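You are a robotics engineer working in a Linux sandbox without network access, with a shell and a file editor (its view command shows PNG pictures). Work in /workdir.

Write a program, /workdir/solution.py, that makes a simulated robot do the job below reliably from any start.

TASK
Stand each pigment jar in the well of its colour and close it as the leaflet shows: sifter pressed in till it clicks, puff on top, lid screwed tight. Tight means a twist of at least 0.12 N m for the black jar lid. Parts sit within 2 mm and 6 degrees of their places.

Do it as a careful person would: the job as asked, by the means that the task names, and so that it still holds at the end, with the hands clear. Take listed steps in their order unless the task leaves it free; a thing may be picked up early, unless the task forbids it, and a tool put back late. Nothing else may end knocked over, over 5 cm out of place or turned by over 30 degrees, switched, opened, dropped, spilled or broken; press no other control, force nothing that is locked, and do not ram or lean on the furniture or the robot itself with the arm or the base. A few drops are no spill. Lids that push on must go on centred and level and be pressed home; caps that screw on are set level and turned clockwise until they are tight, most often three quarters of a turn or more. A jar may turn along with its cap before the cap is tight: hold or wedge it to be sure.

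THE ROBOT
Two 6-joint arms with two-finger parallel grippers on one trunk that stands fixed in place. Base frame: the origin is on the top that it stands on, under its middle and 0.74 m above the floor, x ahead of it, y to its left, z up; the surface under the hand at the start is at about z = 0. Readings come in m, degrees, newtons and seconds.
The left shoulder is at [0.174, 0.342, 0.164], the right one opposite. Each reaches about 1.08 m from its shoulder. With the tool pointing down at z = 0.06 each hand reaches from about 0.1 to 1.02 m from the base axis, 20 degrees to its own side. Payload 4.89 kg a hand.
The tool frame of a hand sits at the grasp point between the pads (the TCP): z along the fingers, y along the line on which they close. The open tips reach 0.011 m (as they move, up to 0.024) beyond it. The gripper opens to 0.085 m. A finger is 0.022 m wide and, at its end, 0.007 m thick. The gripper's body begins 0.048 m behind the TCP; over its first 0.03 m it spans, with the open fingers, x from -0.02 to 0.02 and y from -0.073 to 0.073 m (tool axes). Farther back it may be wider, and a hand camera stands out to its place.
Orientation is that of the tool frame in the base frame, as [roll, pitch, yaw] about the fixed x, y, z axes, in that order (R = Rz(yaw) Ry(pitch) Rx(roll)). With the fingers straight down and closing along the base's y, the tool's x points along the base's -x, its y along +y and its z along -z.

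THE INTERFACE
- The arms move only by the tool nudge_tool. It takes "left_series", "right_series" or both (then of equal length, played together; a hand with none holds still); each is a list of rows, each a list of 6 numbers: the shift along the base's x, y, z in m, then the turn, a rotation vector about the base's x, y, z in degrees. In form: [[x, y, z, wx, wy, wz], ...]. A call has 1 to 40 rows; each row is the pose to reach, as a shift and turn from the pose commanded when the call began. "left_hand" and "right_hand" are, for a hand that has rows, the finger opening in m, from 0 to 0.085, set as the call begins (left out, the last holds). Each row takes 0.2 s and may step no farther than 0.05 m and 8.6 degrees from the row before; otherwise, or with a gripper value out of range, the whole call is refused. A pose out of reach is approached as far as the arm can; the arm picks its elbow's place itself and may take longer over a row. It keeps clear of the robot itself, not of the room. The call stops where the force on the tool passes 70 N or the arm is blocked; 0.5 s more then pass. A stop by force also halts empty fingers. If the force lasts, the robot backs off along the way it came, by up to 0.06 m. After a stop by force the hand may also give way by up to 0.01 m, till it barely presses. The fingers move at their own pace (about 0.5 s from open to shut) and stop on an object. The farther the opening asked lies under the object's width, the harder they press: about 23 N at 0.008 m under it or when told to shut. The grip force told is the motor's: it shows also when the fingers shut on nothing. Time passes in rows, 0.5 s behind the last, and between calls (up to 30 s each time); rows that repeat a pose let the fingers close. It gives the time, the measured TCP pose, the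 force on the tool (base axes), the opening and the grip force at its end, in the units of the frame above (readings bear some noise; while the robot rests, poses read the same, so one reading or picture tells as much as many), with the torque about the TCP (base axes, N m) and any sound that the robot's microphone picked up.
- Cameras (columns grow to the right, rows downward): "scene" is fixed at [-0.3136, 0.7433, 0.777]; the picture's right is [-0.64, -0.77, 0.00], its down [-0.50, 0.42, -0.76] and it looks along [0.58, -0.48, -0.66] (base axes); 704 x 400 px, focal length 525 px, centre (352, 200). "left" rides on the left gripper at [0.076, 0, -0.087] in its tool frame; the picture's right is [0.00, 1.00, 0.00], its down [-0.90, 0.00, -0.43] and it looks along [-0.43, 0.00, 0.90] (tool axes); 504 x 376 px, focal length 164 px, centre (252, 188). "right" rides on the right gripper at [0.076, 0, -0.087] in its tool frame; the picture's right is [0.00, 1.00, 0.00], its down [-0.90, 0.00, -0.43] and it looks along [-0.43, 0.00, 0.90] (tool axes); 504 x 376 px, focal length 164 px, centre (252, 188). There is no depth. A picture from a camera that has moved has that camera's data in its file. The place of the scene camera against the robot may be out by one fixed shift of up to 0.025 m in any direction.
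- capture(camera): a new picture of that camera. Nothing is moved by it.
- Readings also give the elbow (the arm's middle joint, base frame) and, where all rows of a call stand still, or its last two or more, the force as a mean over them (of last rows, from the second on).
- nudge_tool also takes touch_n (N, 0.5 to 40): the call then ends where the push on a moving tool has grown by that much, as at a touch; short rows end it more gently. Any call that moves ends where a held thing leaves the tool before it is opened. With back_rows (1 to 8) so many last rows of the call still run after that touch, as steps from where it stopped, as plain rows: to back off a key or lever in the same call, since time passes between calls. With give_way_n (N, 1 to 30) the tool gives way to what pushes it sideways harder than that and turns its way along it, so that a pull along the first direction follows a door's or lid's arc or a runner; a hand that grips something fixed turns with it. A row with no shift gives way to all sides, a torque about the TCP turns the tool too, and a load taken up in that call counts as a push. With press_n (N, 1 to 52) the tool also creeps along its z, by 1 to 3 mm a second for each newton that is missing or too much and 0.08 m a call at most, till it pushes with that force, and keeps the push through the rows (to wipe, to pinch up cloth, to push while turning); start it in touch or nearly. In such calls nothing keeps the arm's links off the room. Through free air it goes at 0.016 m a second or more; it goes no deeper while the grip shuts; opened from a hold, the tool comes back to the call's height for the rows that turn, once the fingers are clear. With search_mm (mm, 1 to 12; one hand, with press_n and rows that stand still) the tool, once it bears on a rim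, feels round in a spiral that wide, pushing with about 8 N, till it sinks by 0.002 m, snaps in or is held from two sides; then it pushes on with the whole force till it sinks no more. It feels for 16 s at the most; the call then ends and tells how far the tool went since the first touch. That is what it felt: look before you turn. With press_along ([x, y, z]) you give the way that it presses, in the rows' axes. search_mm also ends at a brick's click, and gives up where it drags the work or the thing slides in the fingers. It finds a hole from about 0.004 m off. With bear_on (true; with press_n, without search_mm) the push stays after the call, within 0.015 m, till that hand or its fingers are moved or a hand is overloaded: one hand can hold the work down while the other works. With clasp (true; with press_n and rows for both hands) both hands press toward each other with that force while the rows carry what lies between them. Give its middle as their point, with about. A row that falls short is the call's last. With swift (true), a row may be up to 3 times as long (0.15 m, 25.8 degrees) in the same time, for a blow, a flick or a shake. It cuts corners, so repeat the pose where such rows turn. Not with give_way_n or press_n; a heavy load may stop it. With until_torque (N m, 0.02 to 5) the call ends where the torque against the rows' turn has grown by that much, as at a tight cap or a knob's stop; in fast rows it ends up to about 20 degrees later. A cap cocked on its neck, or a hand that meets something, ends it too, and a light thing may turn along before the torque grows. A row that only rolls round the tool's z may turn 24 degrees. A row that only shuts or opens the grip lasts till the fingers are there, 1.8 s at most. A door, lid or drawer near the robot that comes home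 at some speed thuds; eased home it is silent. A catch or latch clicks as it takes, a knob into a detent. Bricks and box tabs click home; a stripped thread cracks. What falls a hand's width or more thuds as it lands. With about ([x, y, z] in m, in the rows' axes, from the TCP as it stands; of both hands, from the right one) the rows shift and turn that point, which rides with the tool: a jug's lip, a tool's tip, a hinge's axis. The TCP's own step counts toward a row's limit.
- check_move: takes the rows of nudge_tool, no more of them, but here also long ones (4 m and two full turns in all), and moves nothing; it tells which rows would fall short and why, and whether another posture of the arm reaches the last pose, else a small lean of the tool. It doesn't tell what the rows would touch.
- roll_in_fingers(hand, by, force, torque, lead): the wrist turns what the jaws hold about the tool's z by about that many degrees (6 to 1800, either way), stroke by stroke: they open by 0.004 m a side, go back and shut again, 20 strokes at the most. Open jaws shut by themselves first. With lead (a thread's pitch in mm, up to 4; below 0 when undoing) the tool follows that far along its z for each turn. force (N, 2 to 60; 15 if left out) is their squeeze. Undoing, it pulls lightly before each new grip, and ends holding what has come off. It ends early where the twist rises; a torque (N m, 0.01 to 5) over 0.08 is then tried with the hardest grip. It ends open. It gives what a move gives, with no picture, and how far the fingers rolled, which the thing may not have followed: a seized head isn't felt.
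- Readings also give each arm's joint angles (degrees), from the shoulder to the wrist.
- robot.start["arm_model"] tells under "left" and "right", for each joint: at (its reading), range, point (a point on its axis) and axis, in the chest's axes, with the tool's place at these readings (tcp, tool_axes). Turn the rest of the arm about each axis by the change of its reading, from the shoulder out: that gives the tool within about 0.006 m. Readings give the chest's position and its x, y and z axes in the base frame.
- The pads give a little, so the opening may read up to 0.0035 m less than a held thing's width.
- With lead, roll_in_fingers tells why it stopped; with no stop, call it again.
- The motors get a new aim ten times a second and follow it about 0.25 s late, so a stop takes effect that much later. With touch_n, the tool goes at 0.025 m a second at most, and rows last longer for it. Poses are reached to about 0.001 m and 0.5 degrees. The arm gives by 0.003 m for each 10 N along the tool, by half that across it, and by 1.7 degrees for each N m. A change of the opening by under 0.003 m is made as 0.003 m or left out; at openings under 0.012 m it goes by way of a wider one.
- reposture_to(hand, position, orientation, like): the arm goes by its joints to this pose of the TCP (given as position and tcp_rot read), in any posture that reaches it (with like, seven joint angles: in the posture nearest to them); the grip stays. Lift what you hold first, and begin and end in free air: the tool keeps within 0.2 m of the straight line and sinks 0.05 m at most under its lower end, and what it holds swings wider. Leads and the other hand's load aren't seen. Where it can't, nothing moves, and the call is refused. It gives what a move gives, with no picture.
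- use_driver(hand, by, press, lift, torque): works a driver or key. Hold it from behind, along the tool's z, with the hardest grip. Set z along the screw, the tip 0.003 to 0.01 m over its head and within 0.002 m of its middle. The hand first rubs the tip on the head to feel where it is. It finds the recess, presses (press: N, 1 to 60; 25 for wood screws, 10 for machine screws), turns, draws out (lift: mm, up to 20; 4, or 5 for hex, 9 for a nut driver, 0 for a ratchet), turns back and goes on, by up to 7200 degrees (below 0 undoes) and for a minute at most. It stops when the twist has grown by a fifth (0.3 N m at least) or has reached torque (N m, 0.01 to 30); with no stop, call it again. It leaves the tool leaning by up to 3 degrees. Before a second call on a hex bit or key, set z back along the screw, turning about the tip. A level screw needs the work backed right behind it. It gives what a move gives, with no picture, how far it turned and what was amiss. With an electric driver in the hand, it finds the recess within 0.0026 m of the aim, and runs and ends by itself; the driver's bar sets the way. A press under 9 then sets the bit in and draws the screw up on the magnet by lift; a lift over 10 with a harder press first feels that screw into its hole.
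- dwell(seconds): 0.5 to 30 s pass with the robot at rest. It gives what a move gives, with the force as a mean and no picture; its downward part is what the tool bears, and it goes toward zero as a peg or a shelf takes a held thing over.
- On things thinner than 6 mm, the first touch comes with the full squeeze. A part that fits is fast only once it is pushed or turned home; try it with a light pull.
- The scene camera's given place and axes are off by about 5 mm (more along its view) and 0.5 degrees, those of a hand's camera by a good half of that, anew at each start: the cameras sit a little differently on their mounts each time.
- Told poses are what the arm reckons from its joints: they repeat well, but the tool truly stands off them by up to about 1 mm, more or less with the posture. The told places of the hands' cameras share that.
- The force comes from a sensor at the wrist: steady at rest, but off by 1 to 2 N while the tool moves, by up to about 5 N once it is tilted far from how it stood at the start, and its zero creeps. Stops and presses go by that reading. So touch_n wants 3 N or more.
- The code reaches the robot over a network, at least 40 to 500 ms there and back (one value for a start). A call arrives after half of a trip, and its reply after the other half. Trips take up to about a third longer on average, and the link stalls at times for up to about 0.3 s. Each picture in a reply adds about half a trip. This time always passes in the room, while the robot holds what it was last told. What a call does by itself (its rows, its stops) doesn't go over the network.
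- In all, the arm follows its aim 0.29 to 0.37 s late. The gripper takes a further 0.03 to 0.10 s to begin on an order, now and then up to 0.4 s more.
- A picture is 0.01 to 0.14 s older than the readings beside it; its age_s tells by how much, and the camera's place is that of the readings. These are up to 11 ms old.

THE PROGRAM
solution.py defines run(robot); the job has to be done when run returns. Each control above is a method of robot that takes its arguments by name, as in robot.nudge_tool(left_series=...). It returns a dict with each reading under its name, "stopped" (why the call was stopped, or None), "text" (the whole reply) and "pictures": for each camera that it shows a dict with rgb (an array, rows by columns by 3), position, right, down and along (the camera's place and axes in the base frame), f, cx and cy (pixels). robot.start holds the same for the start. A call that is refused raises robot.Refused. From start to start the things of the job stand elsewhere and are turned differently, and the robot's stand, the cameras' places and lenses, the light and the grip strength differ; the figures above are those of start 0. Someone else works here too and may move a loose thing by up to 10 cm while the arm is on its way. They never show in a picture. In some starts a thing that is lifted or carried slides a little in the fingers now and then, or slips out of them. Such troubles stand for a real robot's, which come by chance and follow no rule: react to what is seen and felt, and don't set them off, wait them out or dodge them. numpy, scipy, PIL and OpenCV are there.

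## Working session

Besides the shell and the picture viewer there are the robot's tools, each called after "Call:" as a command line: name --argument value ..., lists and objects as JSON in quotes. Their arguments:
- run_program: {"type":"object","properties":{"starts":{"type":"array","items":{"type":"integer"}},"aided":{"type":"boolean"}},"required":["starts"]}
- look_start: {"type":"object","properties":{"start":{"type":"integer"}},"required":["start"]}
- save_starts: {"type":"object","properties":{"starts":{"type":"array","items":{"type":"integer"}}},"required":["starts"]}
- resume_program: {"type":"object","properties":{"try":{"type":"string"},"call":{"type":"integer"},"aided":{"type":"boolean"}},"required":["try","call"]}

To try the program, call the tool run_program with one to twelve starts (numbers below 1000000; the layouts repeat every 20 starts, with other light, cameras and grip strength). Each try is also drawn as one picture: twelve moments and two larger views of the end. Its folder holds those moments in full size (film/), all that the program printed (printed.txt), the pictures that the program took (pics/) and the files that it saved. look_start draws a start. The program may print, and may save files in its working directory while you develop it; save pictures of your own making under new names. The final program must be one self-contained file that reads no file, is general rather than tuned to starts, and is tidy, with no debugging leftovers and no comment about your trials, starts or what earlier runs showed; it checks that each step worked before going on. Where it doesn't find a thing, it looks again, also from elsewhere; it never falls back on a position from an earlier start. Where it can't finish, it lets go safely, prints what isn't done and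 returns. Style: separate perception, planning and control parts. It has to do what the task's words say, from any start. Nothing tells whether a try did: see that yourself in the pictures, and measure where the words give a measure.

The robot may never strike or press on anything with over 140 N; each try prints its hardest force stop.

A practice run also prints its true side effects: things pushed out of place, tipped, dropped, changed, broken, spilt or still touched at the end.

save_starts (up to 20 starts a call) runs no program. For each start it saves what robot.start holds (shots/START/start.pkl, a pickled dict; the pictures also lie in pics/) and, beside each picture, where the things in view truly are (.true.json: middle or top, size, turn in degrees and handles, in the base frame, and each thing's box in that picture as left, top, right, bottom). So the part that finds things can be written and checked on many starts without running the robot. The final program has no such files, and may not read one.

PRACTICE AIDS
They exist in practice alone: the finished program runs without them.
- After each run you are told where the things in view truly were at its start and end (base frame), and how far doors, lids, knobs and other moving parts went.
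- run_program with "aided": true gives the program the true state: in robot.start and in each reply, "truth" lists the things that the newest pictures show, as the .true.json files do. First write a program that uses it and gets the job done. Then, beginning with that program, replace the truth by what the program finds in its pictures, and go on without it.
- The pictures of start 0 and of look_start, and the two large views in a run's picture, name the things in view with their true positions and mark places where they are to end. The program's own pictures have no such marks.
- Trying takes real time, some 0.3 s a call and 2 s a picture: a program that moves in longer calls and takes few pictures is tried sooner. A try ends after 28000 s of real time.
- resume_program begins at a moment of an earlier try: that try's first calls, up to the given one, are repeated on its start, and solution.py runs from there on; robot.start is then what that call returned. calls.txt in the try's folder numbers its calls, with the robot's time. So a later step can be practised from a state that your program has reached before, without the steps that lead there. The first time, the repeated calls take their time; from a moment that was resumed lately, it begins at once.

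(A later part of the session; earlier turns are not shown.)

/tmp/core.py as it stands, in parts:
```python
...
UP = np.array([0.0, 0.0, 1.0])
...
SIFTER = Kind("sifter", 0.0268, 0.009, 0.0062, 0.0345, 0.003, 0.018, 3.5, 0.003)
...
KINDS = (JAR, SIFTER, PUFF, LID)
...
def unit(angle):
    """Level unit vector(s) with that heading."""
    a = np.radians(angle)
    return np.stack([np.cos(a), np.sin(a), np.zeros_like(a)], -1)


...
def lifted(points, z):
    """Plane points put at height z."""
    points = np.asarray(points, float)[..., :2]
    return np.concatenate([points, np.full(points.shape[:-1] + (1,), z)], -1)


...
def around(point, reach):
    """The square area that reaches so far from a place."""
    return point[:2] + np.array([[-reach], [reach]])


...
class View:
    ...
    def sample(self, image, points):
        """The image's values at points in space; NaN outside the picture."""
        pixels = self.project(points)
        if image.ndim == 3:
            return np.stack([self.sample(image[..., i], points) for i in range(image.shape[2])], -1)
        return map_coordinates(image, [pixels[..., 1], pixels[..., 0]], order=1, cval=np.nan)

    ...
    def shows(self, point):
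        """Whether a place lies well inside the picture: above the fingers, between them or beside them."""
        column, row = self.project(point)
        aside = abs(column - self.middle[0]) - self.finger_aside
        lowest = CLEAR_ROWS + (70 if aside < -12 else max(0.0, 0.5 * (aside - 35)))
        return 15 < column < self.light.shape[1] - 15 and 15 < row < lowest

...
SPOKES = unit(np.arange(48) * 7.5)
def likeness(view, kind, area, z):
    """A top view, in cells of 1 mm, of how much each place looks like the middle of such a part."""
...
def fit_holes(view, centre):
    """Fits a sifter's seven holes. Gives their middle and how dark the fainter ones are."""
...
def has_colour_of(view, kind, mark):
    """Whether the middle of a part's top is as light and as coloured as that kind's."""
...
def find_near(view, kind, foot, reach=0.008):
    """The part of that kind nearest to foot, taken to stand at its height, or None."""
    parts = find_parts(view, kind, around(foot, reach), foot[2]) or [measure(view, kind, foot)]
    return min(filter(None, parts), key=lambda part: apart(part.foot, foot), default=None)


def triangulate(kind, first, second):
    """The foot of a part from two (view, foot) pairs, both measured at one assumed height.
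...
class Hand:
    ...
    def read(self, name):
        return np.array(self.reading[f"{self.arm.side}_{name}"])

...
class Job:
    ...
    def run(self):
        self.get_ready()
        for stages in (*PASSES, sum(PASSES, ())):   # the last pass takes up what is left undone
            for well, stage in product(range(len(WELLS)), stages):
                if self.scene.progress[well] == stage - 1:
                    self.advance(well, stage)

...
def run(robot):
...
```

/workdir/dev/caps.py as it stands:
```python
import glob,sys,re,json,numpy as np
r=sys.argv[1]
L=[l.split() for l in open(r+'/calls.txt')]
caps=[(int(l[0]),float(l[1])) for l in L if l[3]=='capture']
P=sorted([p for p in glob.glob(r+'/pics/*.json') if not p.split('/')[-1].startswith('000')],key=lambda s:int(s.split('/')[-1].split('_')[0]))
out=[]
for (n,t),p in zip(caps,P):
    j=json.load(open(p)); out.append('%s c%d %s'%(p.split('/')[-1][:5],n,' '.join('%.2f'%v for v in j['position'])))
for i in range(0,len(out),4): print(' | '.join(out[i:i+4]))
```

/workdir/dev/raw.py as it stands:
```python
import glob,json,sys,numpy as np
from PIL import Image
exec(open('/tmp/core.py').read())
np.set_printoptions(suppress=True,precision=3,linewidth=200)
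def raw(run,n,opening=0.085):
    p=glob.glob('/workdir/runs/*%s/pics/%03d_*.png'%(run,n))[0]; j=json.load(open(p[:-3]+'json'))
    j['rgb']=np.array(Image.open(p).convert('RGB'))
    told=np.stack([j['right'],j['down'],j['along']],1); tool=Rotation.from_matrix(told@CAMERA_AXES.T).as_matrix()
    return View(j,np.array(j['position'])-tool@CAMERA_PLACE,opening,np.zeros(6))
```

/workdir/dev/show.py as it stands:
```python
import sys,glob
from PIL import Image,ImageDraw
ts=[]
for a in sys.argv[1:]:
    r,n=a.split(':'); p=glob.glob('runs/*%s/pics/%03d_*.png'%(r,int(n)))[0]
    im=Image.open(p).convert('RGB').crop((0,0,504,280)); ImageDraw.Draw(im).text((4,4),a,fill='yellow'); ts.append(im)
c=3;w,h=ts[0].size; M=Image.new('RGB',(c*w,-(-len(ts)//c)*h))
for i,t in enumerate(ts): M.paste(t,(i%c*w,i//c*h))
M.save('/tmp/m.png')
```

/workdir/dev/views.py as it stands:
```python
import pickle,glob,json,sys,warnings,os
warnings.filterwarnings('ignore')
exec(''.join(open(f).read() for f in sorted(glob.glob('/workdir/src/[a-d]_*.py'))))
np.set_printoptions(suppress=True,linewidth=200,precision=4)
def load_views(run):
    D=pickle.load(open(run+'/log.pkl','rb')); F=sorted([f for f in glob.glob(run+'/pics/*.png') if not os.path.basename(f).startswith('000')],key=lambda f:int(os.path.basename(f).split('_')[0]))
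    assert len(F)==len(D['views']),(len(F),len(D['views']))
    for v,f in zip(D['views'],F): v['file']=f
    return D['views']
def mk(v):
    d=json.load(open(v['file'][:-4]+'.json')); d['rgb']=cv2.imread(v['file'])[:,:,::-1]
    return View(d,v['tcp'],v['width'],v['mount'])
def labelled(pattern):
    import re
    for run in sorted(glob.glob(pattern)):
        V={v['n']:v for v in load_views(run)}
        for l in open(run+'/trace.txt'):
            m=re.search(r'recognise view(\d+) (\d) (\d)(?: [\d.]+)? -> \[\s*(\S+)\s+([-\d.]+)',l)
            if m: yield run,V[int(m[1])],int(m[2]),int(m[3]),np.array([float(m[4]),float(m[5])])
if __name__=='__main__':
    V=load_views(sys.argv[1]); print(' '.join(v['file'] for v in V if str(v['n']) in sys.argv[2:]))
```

View /tmp/m.png

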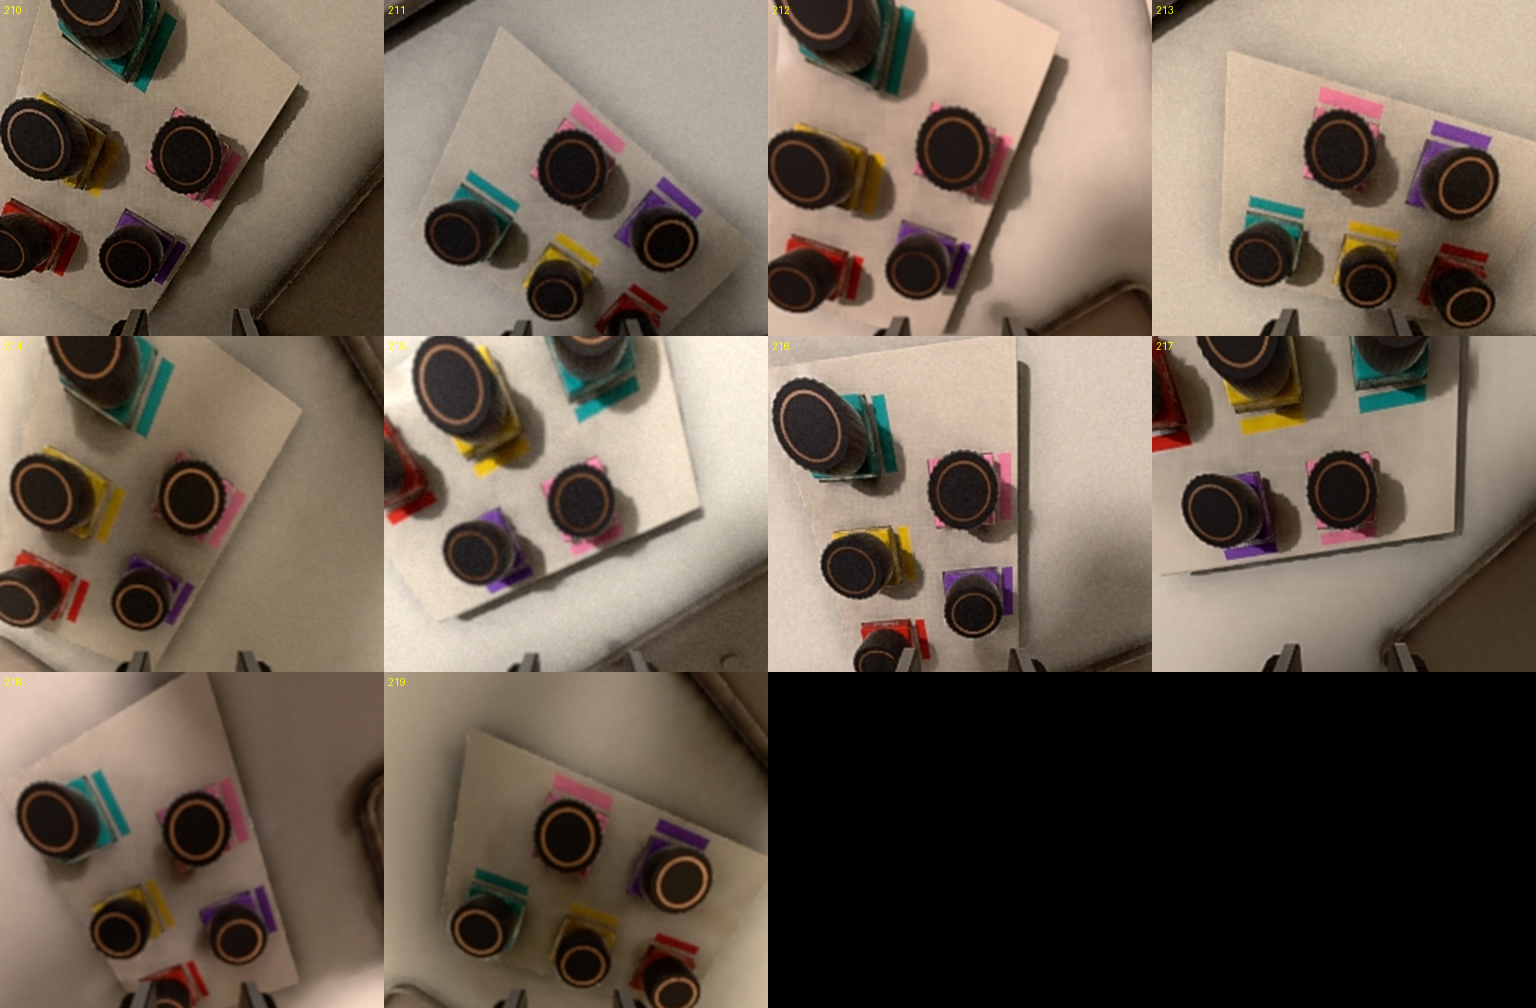

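View /tmp/e.png

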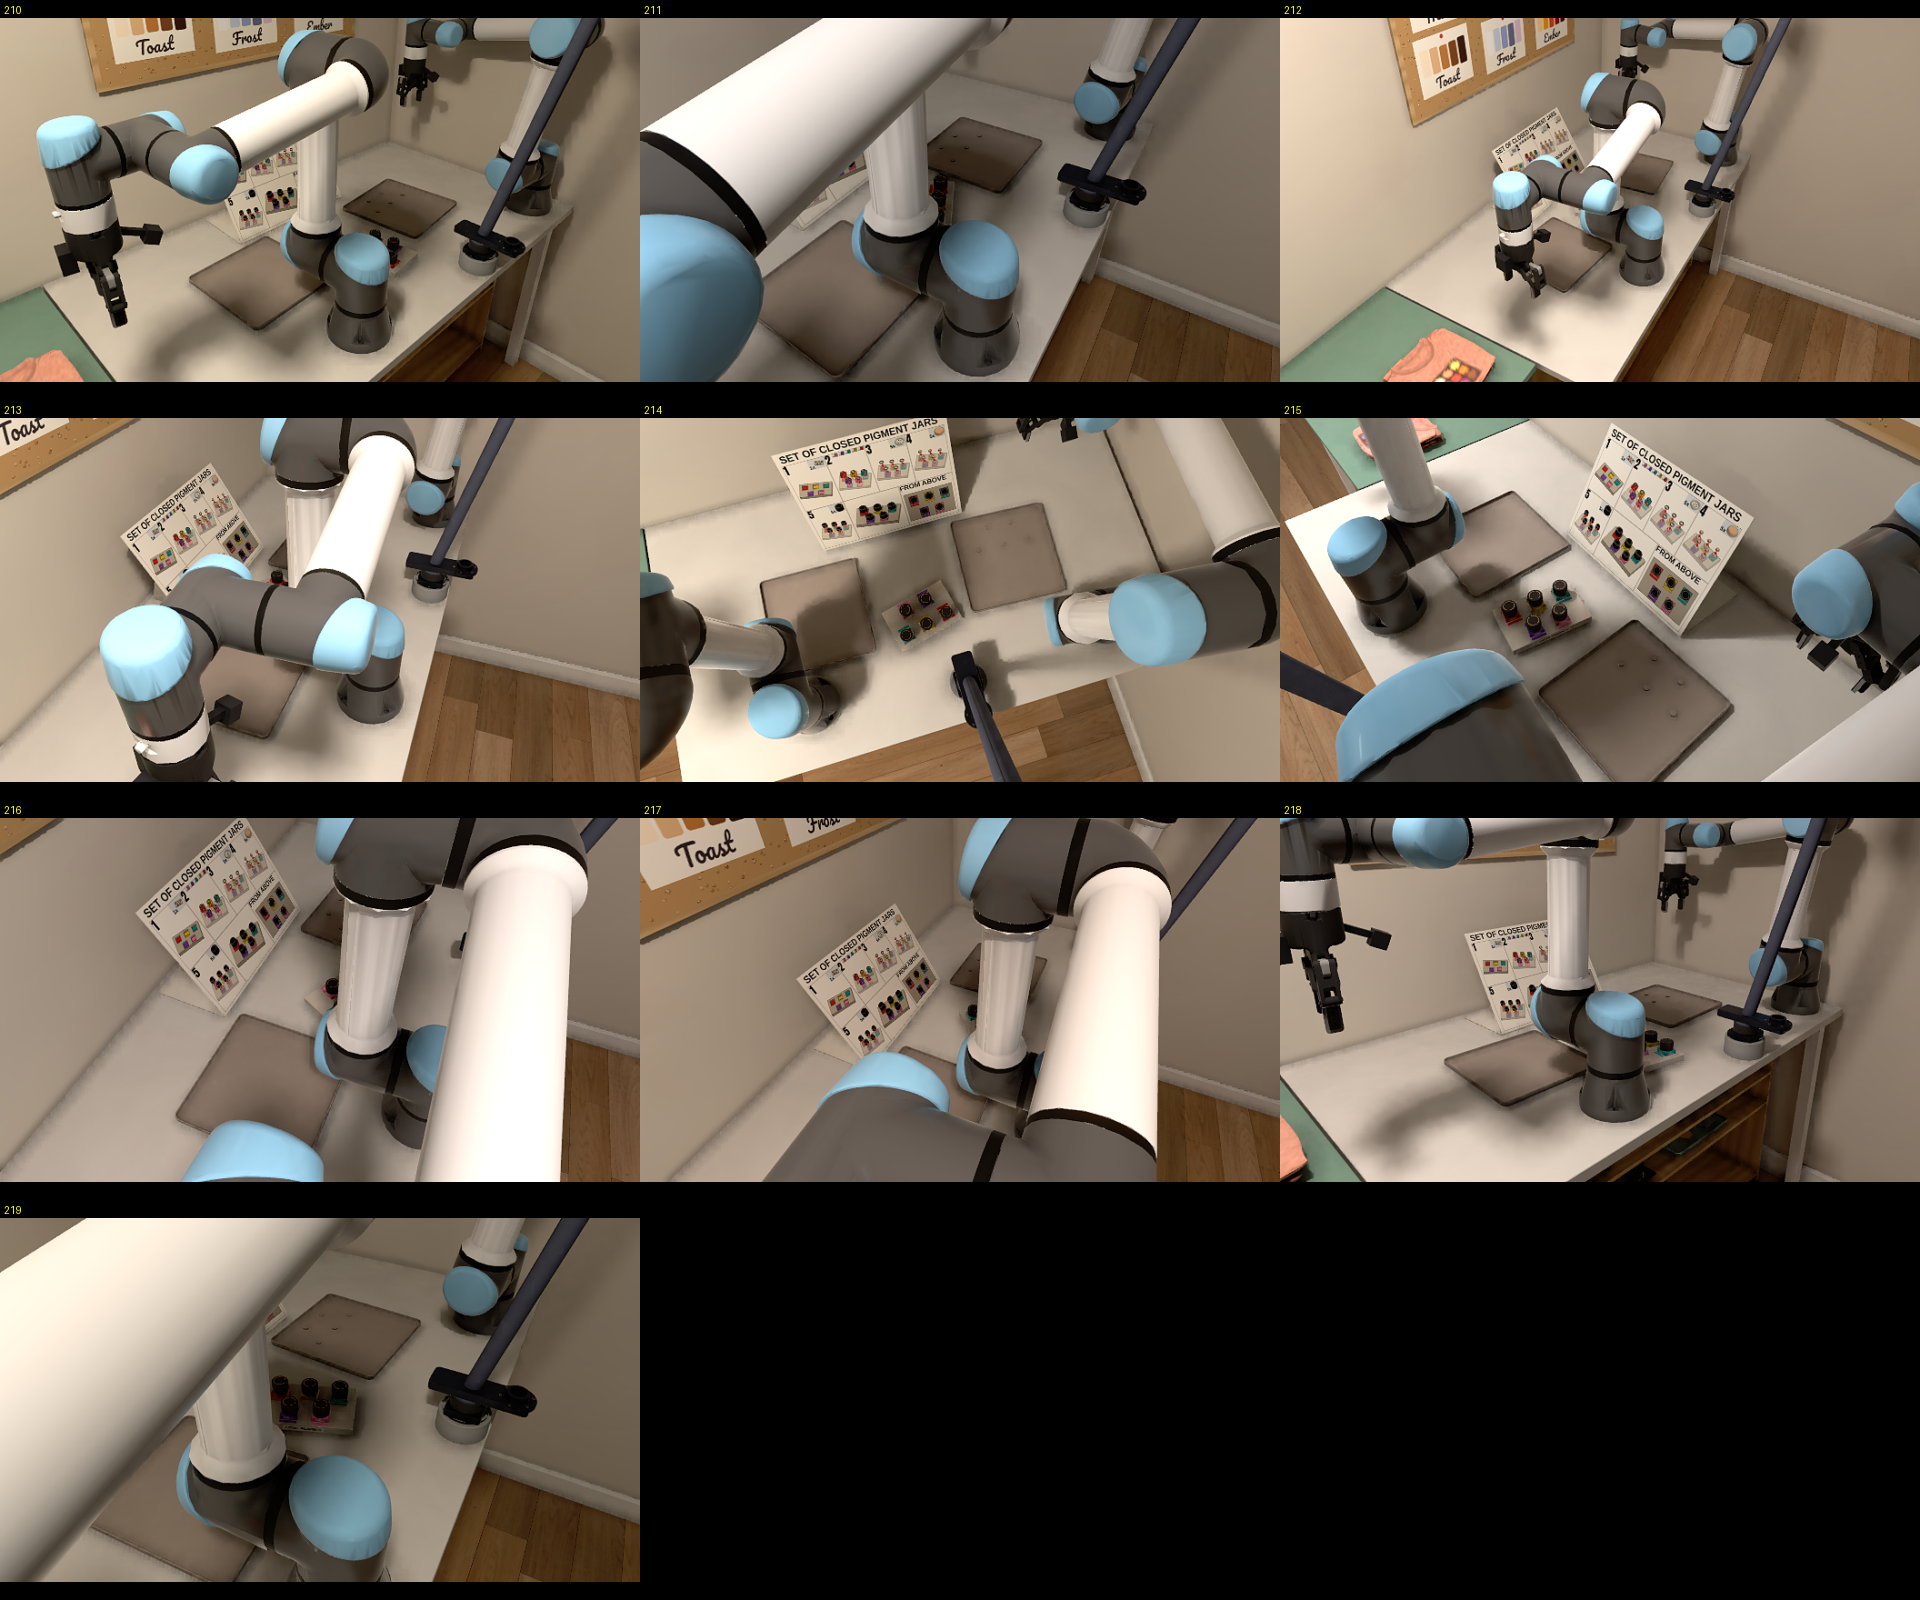

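```bash
cd /workdir; for s in 210 215 219; do echo $s; python dev/caps.py runs/022_start$s | tail -n +5; done; sed -n '174,192p' runs/022_start213/calls.txt | tr '\n' ';'
```

```text
210
071_l c57 0.23 0.20 0.22 | 074_l c59 0.32 0.46 0.26 | 079_l c63 0.33 0.50 0.17 | 081_l c65 0.25 0.50 0.15
087_l c70 0.33 0.43 0.26 | 092_l c74 0.35 0.56 0.17 | 094_l c76 0.28 0.54 0.15 | 103_l c83 0.16 0.18 0.17
111_l c90 0.16 0.18 0.17 | 117_l c95 0.27 0.53 0.18 | 119_l c97 0.20 0.53 0.16 | 127_l c104 0.22 0.19 0.18
135_l c111 0.22 0.19 0.18 | 141_l c116 0.33 0.43 0.18 | 143_l c118 0.26 0.42 0.15 | 151_l c125 0.28 0.20 0.18
159_l c132 0.28 0.20 0.17 | 163_l c136 0.32 0.46 0.26 | 168_l c140 0.28 0.39 0.19 | 170_l c142 0.22 0.38 0.17
178_l c149 0.19 0.13 0.19 | 186_l c156 0.19 0.13 0.18 | 191_l c161 0.27 0.46 0.19 | 193_l c163 0.21 0.46 0.17
201_l c170 0.26 0.14 0.19 | 209_l c177 0.26 0.13 0.18 | 213_l c181 0.40 0.39 0.17 | 215_l c183 0.38 0.32 0.15
223_l c190 0.16 0.18 0.17 | 231_l c197 0.16 0.18 0.17 | 235_l c201 0.16 0.18 0.17 | 244_l c209 0.40 0.47 0.18
246_l c211 0.35 0.41 0.15 | 253_l c218 0.22 0.19 0.18 | 261_l c225 0.22 0.19 0.18 | 265_l c229 0.22 0.19 0.18
274_l c237 0.41 0.50 0.18 | 276_l c239 0.39 0.43 0.15 | 283_l c246 0.28 0.20 0.18 | 291_l c253 0.28 0.20 0.18
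295_l c257 0.28 0.20 0.18 | 303_l c265 0.46 0.51 0.18 | 306_l c267 0.44 0.43 0.15 | 313_l c274 0.19 0.13 0.18
321_l c281 0.19 0.13 0.18 | 325_l c285 0.19 0.13 0.18 | 333_l c293 0.40 0.54 0.18 | 335_l c295 0.34 0.49 0.15
343_l c302 0.26 0.14 0.18 | 350_l c309 0.26 0.14 0.18 | 354_l c313 0.26 0.14 0.18 | 363_l c321 0.38 -0.02 0.17
365_l c323 0.32 0.03 0.15 | 372_l c330 0.16 0.18 0.17 | 380_l c337 0.16 0.18 0.18 | 385_l c342 0.39 -0.12 0.18
387_l c344 0.36 -0.05 0.15 | 394_l c351 0.22 0.19 0.18 | 402_l c358 0.22 0.19 0.18 | 406_l c362 0.38 -0.10 0.18
408_l c364 0.33 -0.04 0.15 | 415_l c371 0.28 0.20 0.18 | 423_l c378 0.28 0.20 0.18 | 427_l c382 0.39 -0.17 0.18
429_l c384 0.34 -0.12 0.15 | 436_l c391 0.20 0.13 0.18 | 444_l c398 0.19 0.13 0.19 | 448_l c402 0.40 -0.20 0.18
450_l c404 0.37 -0.13 0.15 | 457_l c411 0.26 0.14 0.19 | 465_l c418 0.26 0.14 0.19 | 470_l c423 0.25 -0.04 0.19
472_l c425 0.19 0.02 0.15 | 479_l c432 0.16 0.18 0.19 | 486_l c439 0.16 0.18 0.19 | 490_l c443 0.16 0.18 0.19
534_l c485 0.16 0.18 0.19 | 540_l c490 0.31 -0.07 0.19 | 542_l c492 0.26 -0.01 0.15 | 549_l c499 0.22 0.19 0.19
556_l c506 0.22 0.19 0.19 | 560_l c510 0.22 0.19 0.19 | 603_l c551 0.22 0.19 0.19 | 608_l c556 0.25 -0.11 0.19
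610_l c558 0.22 -0.05 0.15 | 617_l c565 0.28 0.20 0.19 | 625_l c572 0.28 0.20 0.18 | 629_l c576 0.28 0.20 0.18
668_l c614 0.28 0.20 0.18 | 673_l c619 0.32 -0.14 0.19 | 675_l c621 0.28 -0.08 0.15 | 683_l c628 0.20 0.13 0.19
690_l c635 0.20 0.13 0.19 | 694_l c639 0.20 0.13 0.19 | 733_l c677 0.19 0.13 0.19 | 738_l c682 0.26 -0.19 0.19
740_l c684 0.23 -0.12 0.15 | 748_l c691 0.26 0.14 0.19 | 755_l c698 0.26 0.13 0.18 | 759_l c702 0.26 0.13 0.18
800_l c742 0.26 0.13 0.19
215
072_l c57 0.32 0.22 0.22 | 075_l c59 0.32 0.46 0.26 | 080_l c63 0.33 0.50 0.17 | 082_l c65 0.25 0.50 0.15
091_l c72 0.26 0.22 0.17 | 099_l c79 0.26 0.22 0.17 | 104_l c83 0.33 0.43 0.26 | 108_l c87 0.26 0.53 0.18
111_l c89 0.20 0.53 0.16 | 119_l c96 0.32 0.21 0.18 | 127_l c103 0.32 0.21 0.18 | 133_l c108 0.33 0.42 0.18
135_l c110 0.25 0.42 0.15 | 143_l c117 0.38 0.20 0.18 | 151_l c124 0.38 0.20 0.17 | 155_l c128 0.32 0.46 0.26
160_l c132 0.27 0.38 0.19 | 162_l c134 0.21 0.38 0.17 | 170_l c141 0.28 0.15 0.19 | 178_l c148 0.28 0.16 0.18
183_l c153 0.26 0.46 0.19 | 185_l c155 0.21 0.46 0.17 | 193_l c162 0.34 0.14 0.19 | 201_l c169 0.34 0.14 0.18
205_l c173 0.40 0.39 0.17 | 207_l c175 0.36 0.32 0.15 | 215_l c182 0.26 0.22 0.17 | 223_l c189 0.26 0.22 0.17
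227_l c193 0.26 0.22 0.17 | 235_l c201 0.38 0.35 0.18 | 238_l c203 0.38 0.42 0.15 | 245_l c210 0.32 0.21 0.18
253_l c217 0.32 0.21 0.18 | 257_l c221 0.32 0.21 0.18 | 266_l c229 0.39 0.46 0.18 | 268_l c231 0.34 0.41 0.15
275_l c238 0.38 0.20 0.18 | 283_l c245 0.38 0.20 0.18 | 287_l c249 0.38 0.20 0.18 | 296_l c257 0.39 0.53 0.18
298_l c259 0.34 0.48 0.15 | 304_l c265 0.46 0.50 0.18 | 306_l c267 0.46 0.42 0.15 | 314_l c274 0.28 0.15 0.18
321_l c281 0.28 0.16 0.18 | 325_l c285 0.28 0.15 0.18 | 334_l c293 0.39 0.53 0.18 | 336_l c295 0.34 0.48 0.15
341_l c300 0.33 0.49 0.26 | 345_l c304 0.39 0.54 0.18 | 347_l c306 0.34 0.48 0.15 | 353_l c311 0.33 0.43 0.26
357_l c315 0.39 0.53 0.18 | 359_l c317 0.34 0.48 0.15 | 366_l c324 0.34 0.14 0.18 | 374_l c331 0.34 0.14 0.18
378_l c335 0.34 0.14 0.18 | 386_l c343 0.39 0.01 0.18 | 388_l c345 0.36 -0.06 0.15 | 396_l c352 0.26 0.22 0.18
403_l c359 0.26 0.22 0.18 | 408_l c364 0.37 -0.03 0.18 | 410_l c366 0.32 0.03 0.15 | 418_l c373 0.32 0.21 0.18
425_l c380 0.32 0.21 0.18 | 429_l c384 0.38 -0.10 0.18 | 431_l c386 0.32 -0.05 0.15 | 439_l c393 0.38 0.20 0.18
446_l c400 0.38 0.20 0.19 | 450_l c404 0.42 -0.20 0.18 | 452_l c406 0.36 -0.13 0.15 | 460_l c413 0.28 0.15 0.18
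467_l c420 0.28 0.15 0.19 | 471_l c424 0.38 -0.18 0.18 | 473_l c426 0.33 -0.12 0.15 | 481_l c433 0.34 0.14 0.18
489_l c441 0.34 0.14 0.19 | 494_l c446 0.24 -0.03 0.19 | 496_l c448 0.19 0.02 0.15 | 503_l c455 0.26 0.22 0.19
511_l c462 0.26 0.22 0.19 | 515_l c466 0.26 0.22 0.19 | 559_l c508 0.26 0.22 0.19 | 564_l c513 0.31 -0.07 0.19
566_l c515 0.25 -0.01 0.15 | 573_l c522 0.32 0.21 0.19 | 580_l c529 0.32 0.21 0.19 | 585_l c533 0.32 0.21 0.19
628_l c575 0.32 0.21 0.19 | 633_l c580 0.25 -0.11 0.19 | 635_l c582 0.21 -0.04 0.15 | 643_l c589 0.38 0.20 0.19
650_l c596 0.38 0.20 0.19 | 654_l c600 0.38 0.20 0.19 | 698_l c642 0.38 0.20 0.19 | 703_l c647 0.31 -0.14 0.19
705_l c649 0.27 -0.08 0.15 | 712_l c656 0.28 0.15 0.19 | 719_l c663 0.28 0.15 0.19 | 723_l c667 0.28 0.15 0.19
769_l c711 0.28 0.15 0.19 | 774_l c716 0.25 -0.18 0.19 | 776_l c718 0.21 -0.12 0.15 | 783_l c725 0.34 0.14 0.19
790_l c732 0.34 0.14 0.19 | 794_l c736 0.34 0.14 0.19 | 831_l c772 0.34 0.14 0.19
219
072_l c58 0.30 0.14 0.22 | 075_l c60 0.32 0.46 0.26 | 080_l c64 0.31 0.40 0.17 | 082_l c66 0.24 0.40 0.15
091_l c73 0.36 0.09 0.17 | 099_l c80 0.36 0.09 0.17 | 104_l c84 0.33 0.43 0.26 | 108_l c88 0.27 0.43 0.19
111_l c90 0.20 0.43 0.17 | 119_l c97 0.30 0.07 0.19 | 127_l c104 0.30 0.07 0.19 | 132_l c109 0.32 0.32 0.18
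135_l c111 0.24 0.32 0.15 | 143_l c118 0.24 0.05 0.18 | 151_l c125 0.24 0.05 0.17 | 155_l c129 0.32 0.46 0.26
160_l c133 0.26 0.28 0.18 | 162_l c135 0.19 0.28 0.16 | 170_l c142 0.31 0.14 0.18 | 177_l c149 0.31 0.14 0.18
183_l c154 0.28 0.36 0.19 | 185_l c156 0.21 0.36 0.17 | 193_l c163 0.25 0.12 0.19 | 206_l c175 0.31 0.19 0.26
210_l c179 0.25 0.12 0.18 | 215_l c183 0.28 0.36 0.19 | 217_l c185 0.20 0.36 0.17 | 225_l c192 0.25 0.12 0.20
232_l c199 0.25 0.12 0.19 | 236_l c203 0.39 0.29 0.17 | 239_l c205 0.31 0.29 0.15 | 246_l c212 0.36 0.09 0.17
254_l c219 0.36 0.09 0.17 | 258_l c223 0.36 0.09 0.17 | 266_l c231 0.40 0.26 0.18 | 269_l c233 0.37 0.33 0.15
276_l c240 0.30 0.07 0.18 | 284_l c247 0.30 0.07 0.18 | 288_l c251 0.30 0.07 0.18 | 296_l c259 0.38 0.37 0.18
298_l c261 0.31 0.37 0.15 | 306_l c268 0.24 0.05 0.18 | 313_l c275 0.24 0.05 0.18 | 317_l c279 0.24 0.05 0.18
326_l c287 0.39 0.34 0.18 | 328_l c289 0.37 0.41 0.15 | 336_l c296 0.31 0.14 0.18 | 343_l c303 0.31 0.14 0.18
347_l c307 0.31 0.14 0.18 | 356_l c315 0.38 0.44 0.18 | 358_l c317 0.31 0.40 0.15 | 365_l c324 0.25 0.12 0.18
372_l c331 0.25 0.12 0.18 | 377_l c335 0.25 0.12 0.18 | 385_l c343 0.38 -0.13 0.18 | 387_l c345 0.33 -0.07 0.15
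394_l c352 0.36 0.09 0.18 | 402_l c359 0.36 0.09 0.18 | 407_l c364 0.44 -0.17 0.18 | 409_l c366 0.46 -0.09 0.15
416_l c373 0.30 0.07 0.19 | 424_l c380 0.30 0.07 0.19 | 428_l c384 0.38 -0.20 0.18 | 430_l c386 0.33 -0.15 0.15
437_l c393 0.24 0.05 0.18 | 445_l c400 0.24 0.05 0.18 | 453_r c408 0.44 -0.24 0.18 | 455_r c410 0.36 -0.24 0.15
463_r c417 0.31 0.14 0.18 | 470_r c424 0.31 0.14 0.19 | 474_r c428 0.37 -0.28 0.18 | 476_r c430 0.30 -0.28 0.15
484_r c437 0.25 0.12 0.18 | 491_r c444 0.25 0.12 0.19 | 496_r c449 0.25 -0.12 0.19 | 498_r c451 0.19 -0.16 0.15
505_r c458 0.36 0.09 0.19 | 513_r c465 0.36 0.09 0.19 | 517_r c469 0.36 0.09 0.19 | 562_r c512 0.36 0.09 0.18
567_r c517 0.31 -0.16 0.19 | 569_r c519 0.25 -0.20 0.15 | 576_r c526 0.30 0.07 0.19 | 583_r c533 0.30 0.07 0.18
587_r c537 0.30 0.07 0.18 | 630_r c578 0.30 0.07 0.19 | 635_r c583 0.31 -0.23 0.19 | 637_r c585 0.23 -0.25 0.15
644_r c592 0.24 0.05 0.19 | 652_r c599 0.24 0.05 0.18 | 656_r c603 0.24 0.05 0.18 | 700_r c646 0.24 0.05 0.19
705_r c651 0.25 -0.19 0.19 | 707_r c653 0.18 -0.23 0.15 | 715_r c660 0.31 0.14 0.19 | 722_r c667 0.31 0.14 0.19
726_r c671 0.31 0.14 0.19 | 768_r c712 0.31 0.14 0.19 | 773_r c717 0.24 -0.27 0.20 | 775_r c719 0.18 -0.27 0.16
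783_r c726 0.25 0.12 0.20 | 790_r c733 0.25 0.12 0.19 | 794_r c737 0.25 0.12 0.19 | 836_r c778 0.25 0.12 0.19
174 344.8 s capture;175 347.8 s nudge_tool;176 348.0 s capture;177 349.9 s nudge_tool;178 353.2 s nudge_tool;179 355.1 s nudge_tool;180 356.8 s nudge_tool;181 359.2 s nudge_tool;182 360.2 s check_move;183 360.5 s check_move;184 362.6 s nudge_tool;185 362.8 s capture;186 365.1 s nudge_tool;187 366.8 s nudge_tool;188 367.7 s check_move;189 368.0 s check_move;190 370.9 s nudge_tool;191 371.1 s capture;192 374.1 s nudge_tool;
```

```bash
cd /workdir; python dev/show.py 022_start213:{206,208,218,224,343,347} 022_start218:{11,15,18,22,25,40}
```

```text
(no output)
```

View /tmp/m.png

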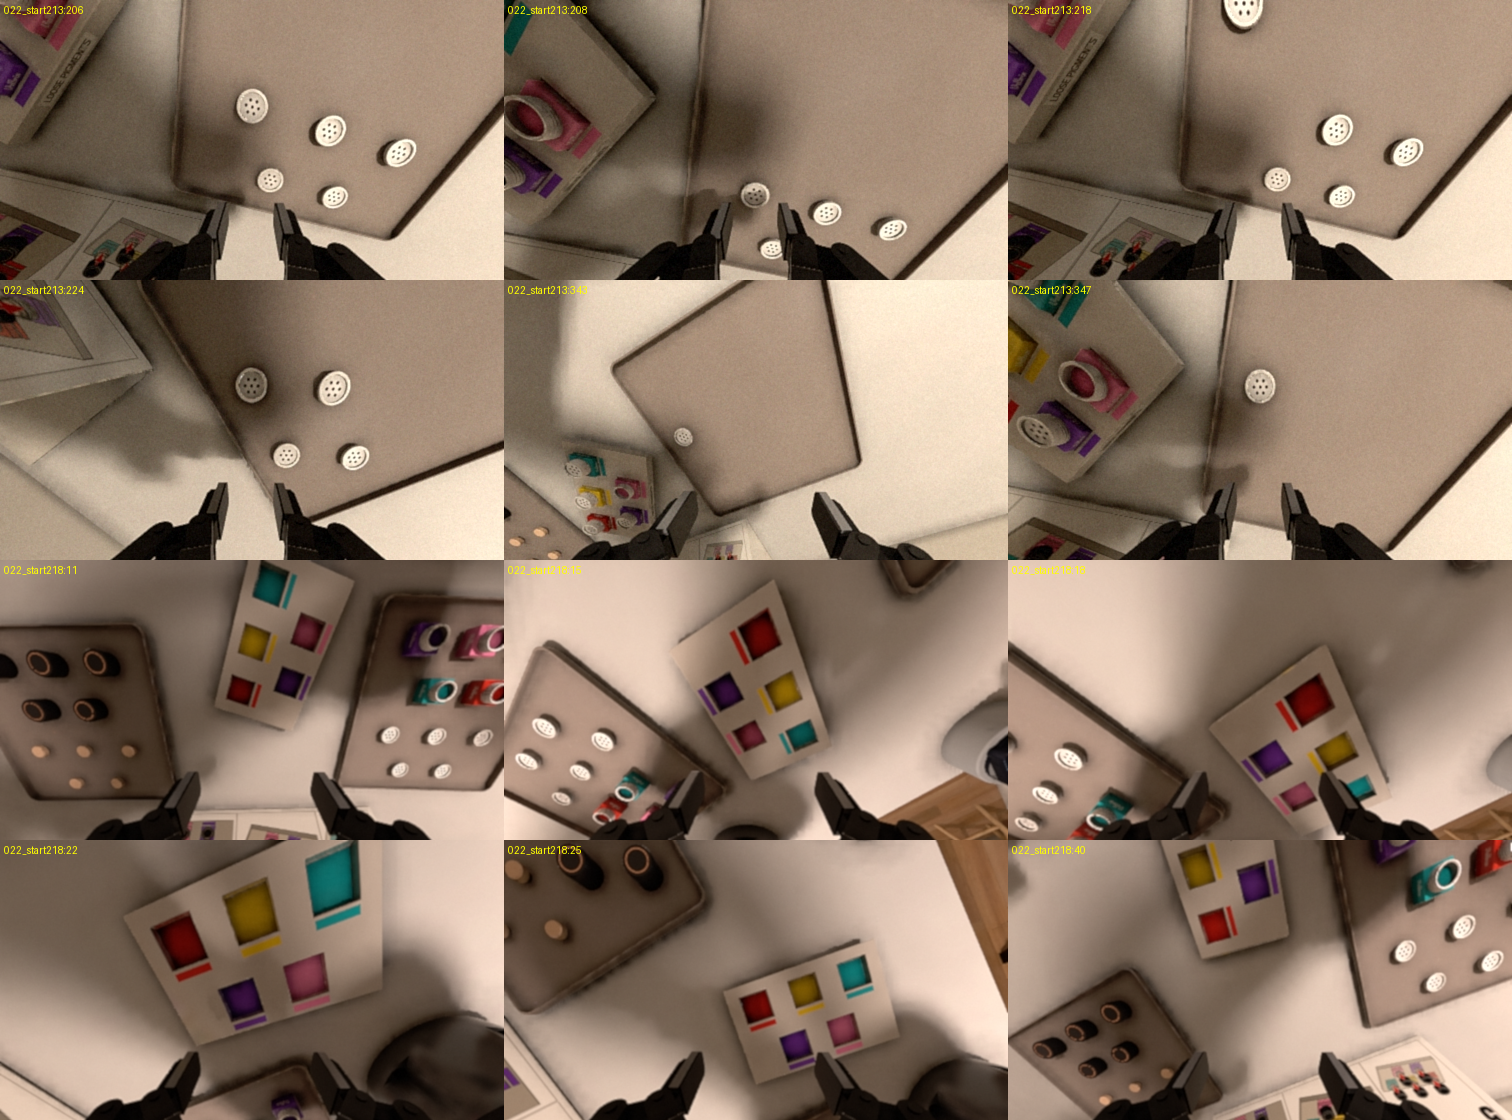

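```bash
cd /workdir; python dev/show.py 022_start215:{296,298,336,347,357,359} 022_start219:{185,193,210} 022_start210:{79,81,87}; cat > /tmp/t.py <<'E'
exec(open('/workdir/dev/raw.py').read())
for a,b in ((266,268),(296,298),(304,306),(334,336),(345,347),(357,359)):
    far=raw('022_start215',a,0.036); near=raw('022_start215',b,0.036)
    seen=find_near(far,SIFTER,lifted(far.eye,0.004)); 
    if not seen: print(a,'far none'); continue
    again=find_near(near,SIFTER,seen.foot)
    mark,d=fit_holes(near,seen.foot+UP*SIFTER.mark); middle=mark+np.r_[SPOKES[::3]*0.003,SPOKES[1::3]*0.006]
    print(a,seen.foot,again and again.foot,again and triangulate(SIFTER,(far,seen.foot),(near,again.foot)),'holes %.3f dist %.3f'%(d,np.linalg.norm(near.eye-mark)),mark,'lwv',np.array([np.median(near.sample(i,middle)) for i in (near.light,near.warm,near.vivid)]),'like %.2f'%likeness(near,SIFTER,around(seen.foot,0.03),0.0102)[24:37,24:37].max())
E
python /tmp/t.py
```

```text
266 [0.395 0.464 0.004] None None holes 0.108 dist 0.161 [0.394 0.463 0.01 ] lwv [ 4.814 -0.032  0.026] like 0.25
296 [0.395 0.539 0.004] None None holes 0.100 dist 0.161 [0.394 0.538 0.01 ] lwv [ 4.839 -0.016  0.022] like 0.17
304 [0.454 0.5   0.004] [0.454 0.499 0.004] [0.454 0.5   0.   ] holes 0.120 dist 0.161 [0.454 0.499 0.01 ] lwv [ 5.515 -0.096  0.069] like 0.32
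334 [0.395 0.539 0.004] None None holes 0.097 dist 0.161 [0.394 0.538 0.01 ] lwv [ 4.94  -0.016  0.026] like 0.16
345 [0.395 0.539 0.004] None None holes 0.099 dist 0.160 [0.394 0.538 0.01 ] lwv [ 4.825 -0.024  0.028] like 0.07
357 [0.395 0.539 0.004] None None holes 0.104 dist 0.160 [0.394 0.538 0.01 ] lwv [ 4.82  -0.02   0.027] like 0.11
```

View /tmp/m.png

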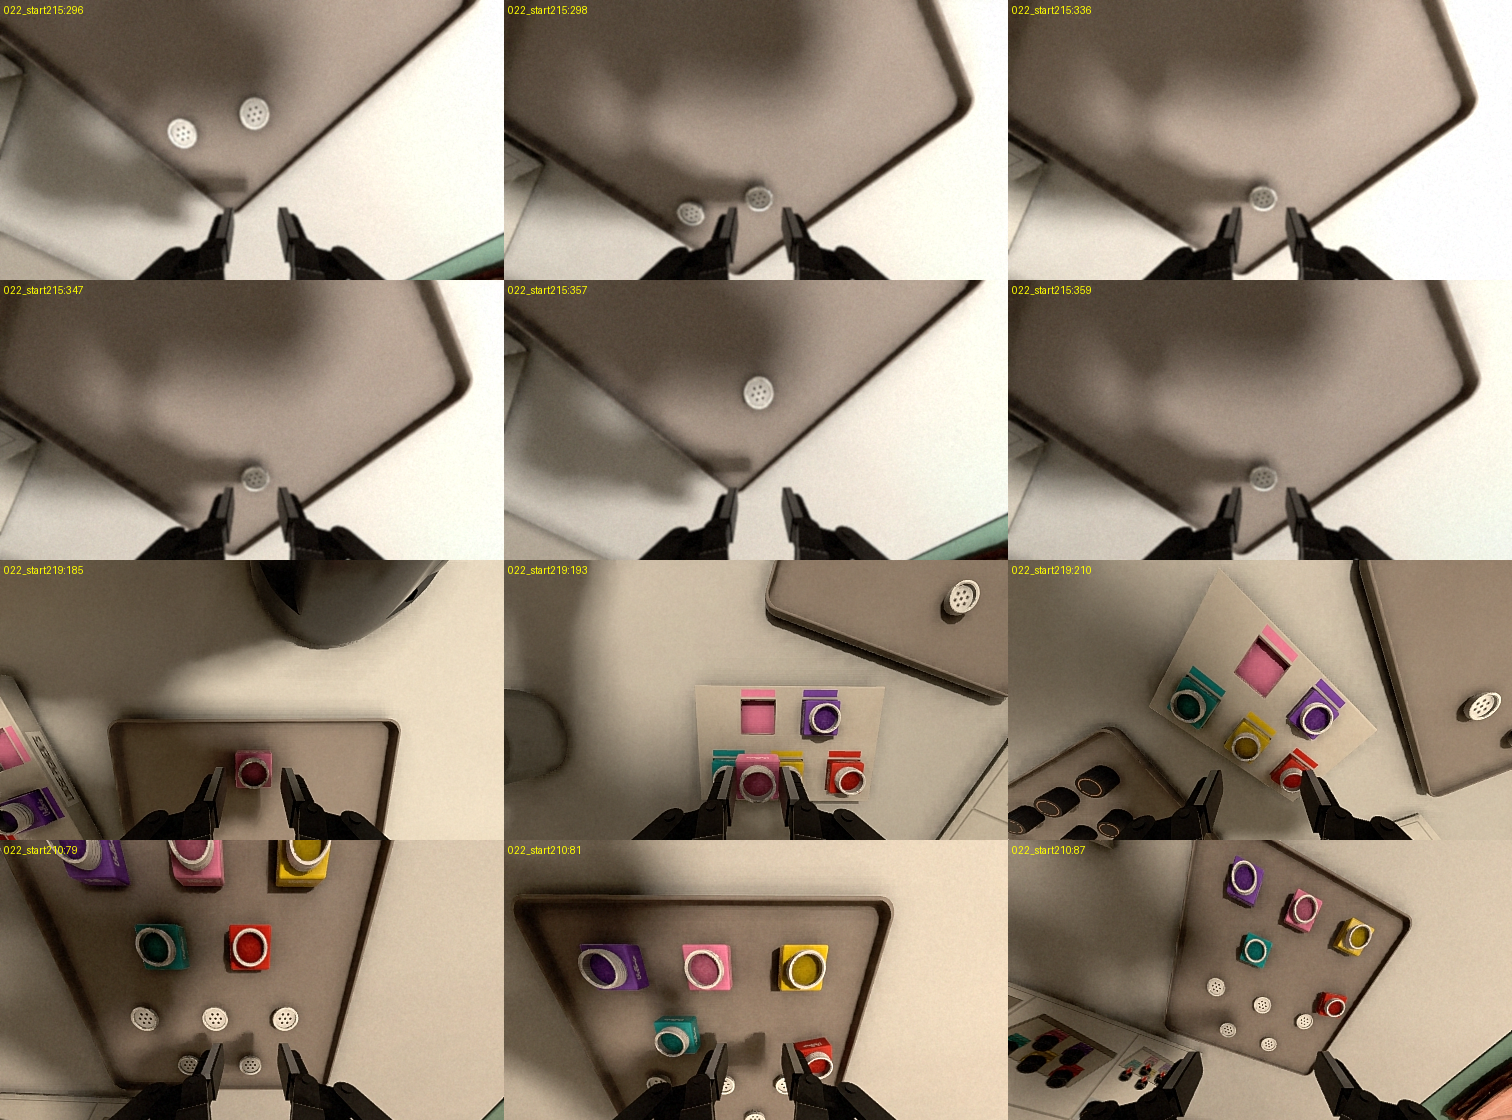

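```bash
cd /workdir; cat > dev/t_dark.py <<'E'
import os; os.environ['OMP_NUM_THREADS']='1'; os.environ['OPENBLAS_NUM_THREADS']='1'
exec(open('/workdir/dev/views.py').read().split("if __name__")[0])
import collections, multiprocessing as mp, re
cv2.setNumThreads(1)
def probe(view,m):
    mark,d=fit_holes(view,m); return d,float(np.linalg.norm(view.eye-mark)),bool(has_colour_of(view,SIFTER,mark))
def one(run):
    out=[]; rng=np.random.default_rng(0)
    for _,v,well,stage,ax in labelled(run):
        out.append((run[5:],v['n'],'stage%d'%stage,*probe(mk(v),lifted(ax,SIFTER.seat+SIFTER.mark))))
    V={v['n']:v for v in load_views(run)}; ns=sorted(V)
    for l in open(run+'/trace.txt'):
        m=re.search(r'^\s*(\d+).*approach \w*?(jar|sifter|puff|lid)\(.*-> \[\w+\((\S+) (\S+) (\S+) ',l)
        if not m: continue
        foot=np.array([float(x) for x in m.groups()[2:]]); k={k.name:k for k in KINDS}[m[2]]
        far,near=[n for n in ns if n<=int(m[1])][-2:]
        for tag,n in (('far',far),('near',near)):
            view=mk(V[n]); out.append((run[5:],n,k.name+'_'+tag,*probe(view,foot+UP*k.mark)))
            if k is SIFTER:
                p=foot+UP*k.mark+0.036*unit(180.0+rng.uniform(-20,20))
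                if view.shows(p): out.append((run[5:],n,'tray_'+tag,*probe(view,p)))
    return out
if __name__=='__main__':
    runs=sorted(sum((glob.glob(p) for p in sys.argv[1].split(',')),[]))
    R=sum(mp.Pool(2).map(one,runs),[]); pickle.dump(R,open('/tmp/dark.pkl','wb'))
    for c in sorted({r[2] for r in R}):
        A=[r for r in R if r[2]==c]; d=np.array([r[3] for r in A]); ok=np.array([r[5] for r in A]); ds=np.array([r[4] for r in A])
        print('%-12s n %3d dist %.3f-%.3f dark min %.3f p5 %.3f med %.3f p95 %.3f max %.3f | colour ok %3d max dark of those %.3f'%(c,len(A),ds.min(),ds.max(),d.min(),*np.percentile(d,[5,50,95]),d.max(),ok.sum(),d[ok].max() if ok.any() else 0))
E
time python dev/t_dark.py 'runs/019*,runs/020*,runs/017*,runs/015*'
```

```text
jar_far      n 224 dist 0.131-0.187 dark min 0.020 p5 0.032 med 0.066 p95 0.103 max 0.128 | colour ok   0 max dark of those 0.000
jar_near     n 224 dist 0.134-0.154 dark min 0.022 p5 0.033 med 0.073 p95 0.119 max 0.158 | colour ok   2 max dark of those 0.107
lid_far      n 212 dist 0.156-0.178 dark min 0.044 p5 0.061 med 0.092 p95 0.122 max 0.156 | colour ok   0 max dark of those 0.000
lid_near     n 212 dist 0.137-0.156 dark min 0.056 p5 0.085 med 0.123 p95 0.155 max 0.194 | colour ok   0 max dark of those 0.000
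puff_far     n 219 dist 0.139-0.205 dark min -0.006 p5 0.005 med 0.019 p95 0.035 max 0.045 | colour ok   4 max dark of those 0.045
puff_near    n 219 dist 0.142-0.165 dark min 0.002 p5 0.005 med 0.016 p95 0.033 max 0.049 | colour ok   0 max dark of those 0.000
sifter_far   n 211 dist 0.153-0.198 dark min 0.127 p5 0.209 med 0.397 p95 0.871 max 0.937 | colour ok 211 max dark of those 0.937
sifter_near  n 211 dist 0.150-0.166 dark min 0.132 p5 0.144 med 0.285 p95 0.512 max 0.858 | colour ok 211 max dark of those 0.858
stage0       n 230 dist 0.125-0.174 dark min -0.003 p5 -0.001 med 0.011 p95 0.038 max 0.068 | colour ok   0 max dark of those 0.000
stage1       n 420 dist 0.121-0.169 dark min 0.035 p5 0.050 med 0.080 p95 0.122 max 0.153 | colour ok   0 max dark of those 0.000
stage2       n 420 dist 0.124-0.145 dark min 0.214 p5 0.276 med 0.559 p95 0.873 max 1.105 | colour ok 420 max dark of those 1.105
stage3       n 217 dist 0.127-0.170 dark min 0.096 p5 0.229 med 0.472 p95 0.811 max 1.056 | colour ok 214 max dark of those 1.056
stage4       n 423 dist 0.128-0.170 dark min 0.011 p5 0.018 med 0.041 p95 0.082 max 0.137 | colour ok  34 max dark of those 0.096
stage5       n 416 dist 0.135-0.157 dark min 0.036 p5 0.045 med 0.059 p95 0.091 max 0.132 | colour ok   0 max dark of those 0.000
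stage6       n 208 dist 0.136-0.151 dark min 0.040 p5 0.052 med 0.069 p95 0.103 max 0.125 | colour ok   0 max dark of those 0.000
tray_far     n 211 dist 0.157-0.193 dark min 0.001 p5 0.002 med 0.003 p95 0.009 max 0.017 | colour ok 189 max dark of those 0.014
tray_near    n 210 dist 0.135-0.166 dark min 0.001 p5 0.001 med 0.003 p95 0.008 max 0.016 | colour ok 198 max dark of those 0.011
real	4m15.919s
user	6m40.566s
sys	0m38.105s
```

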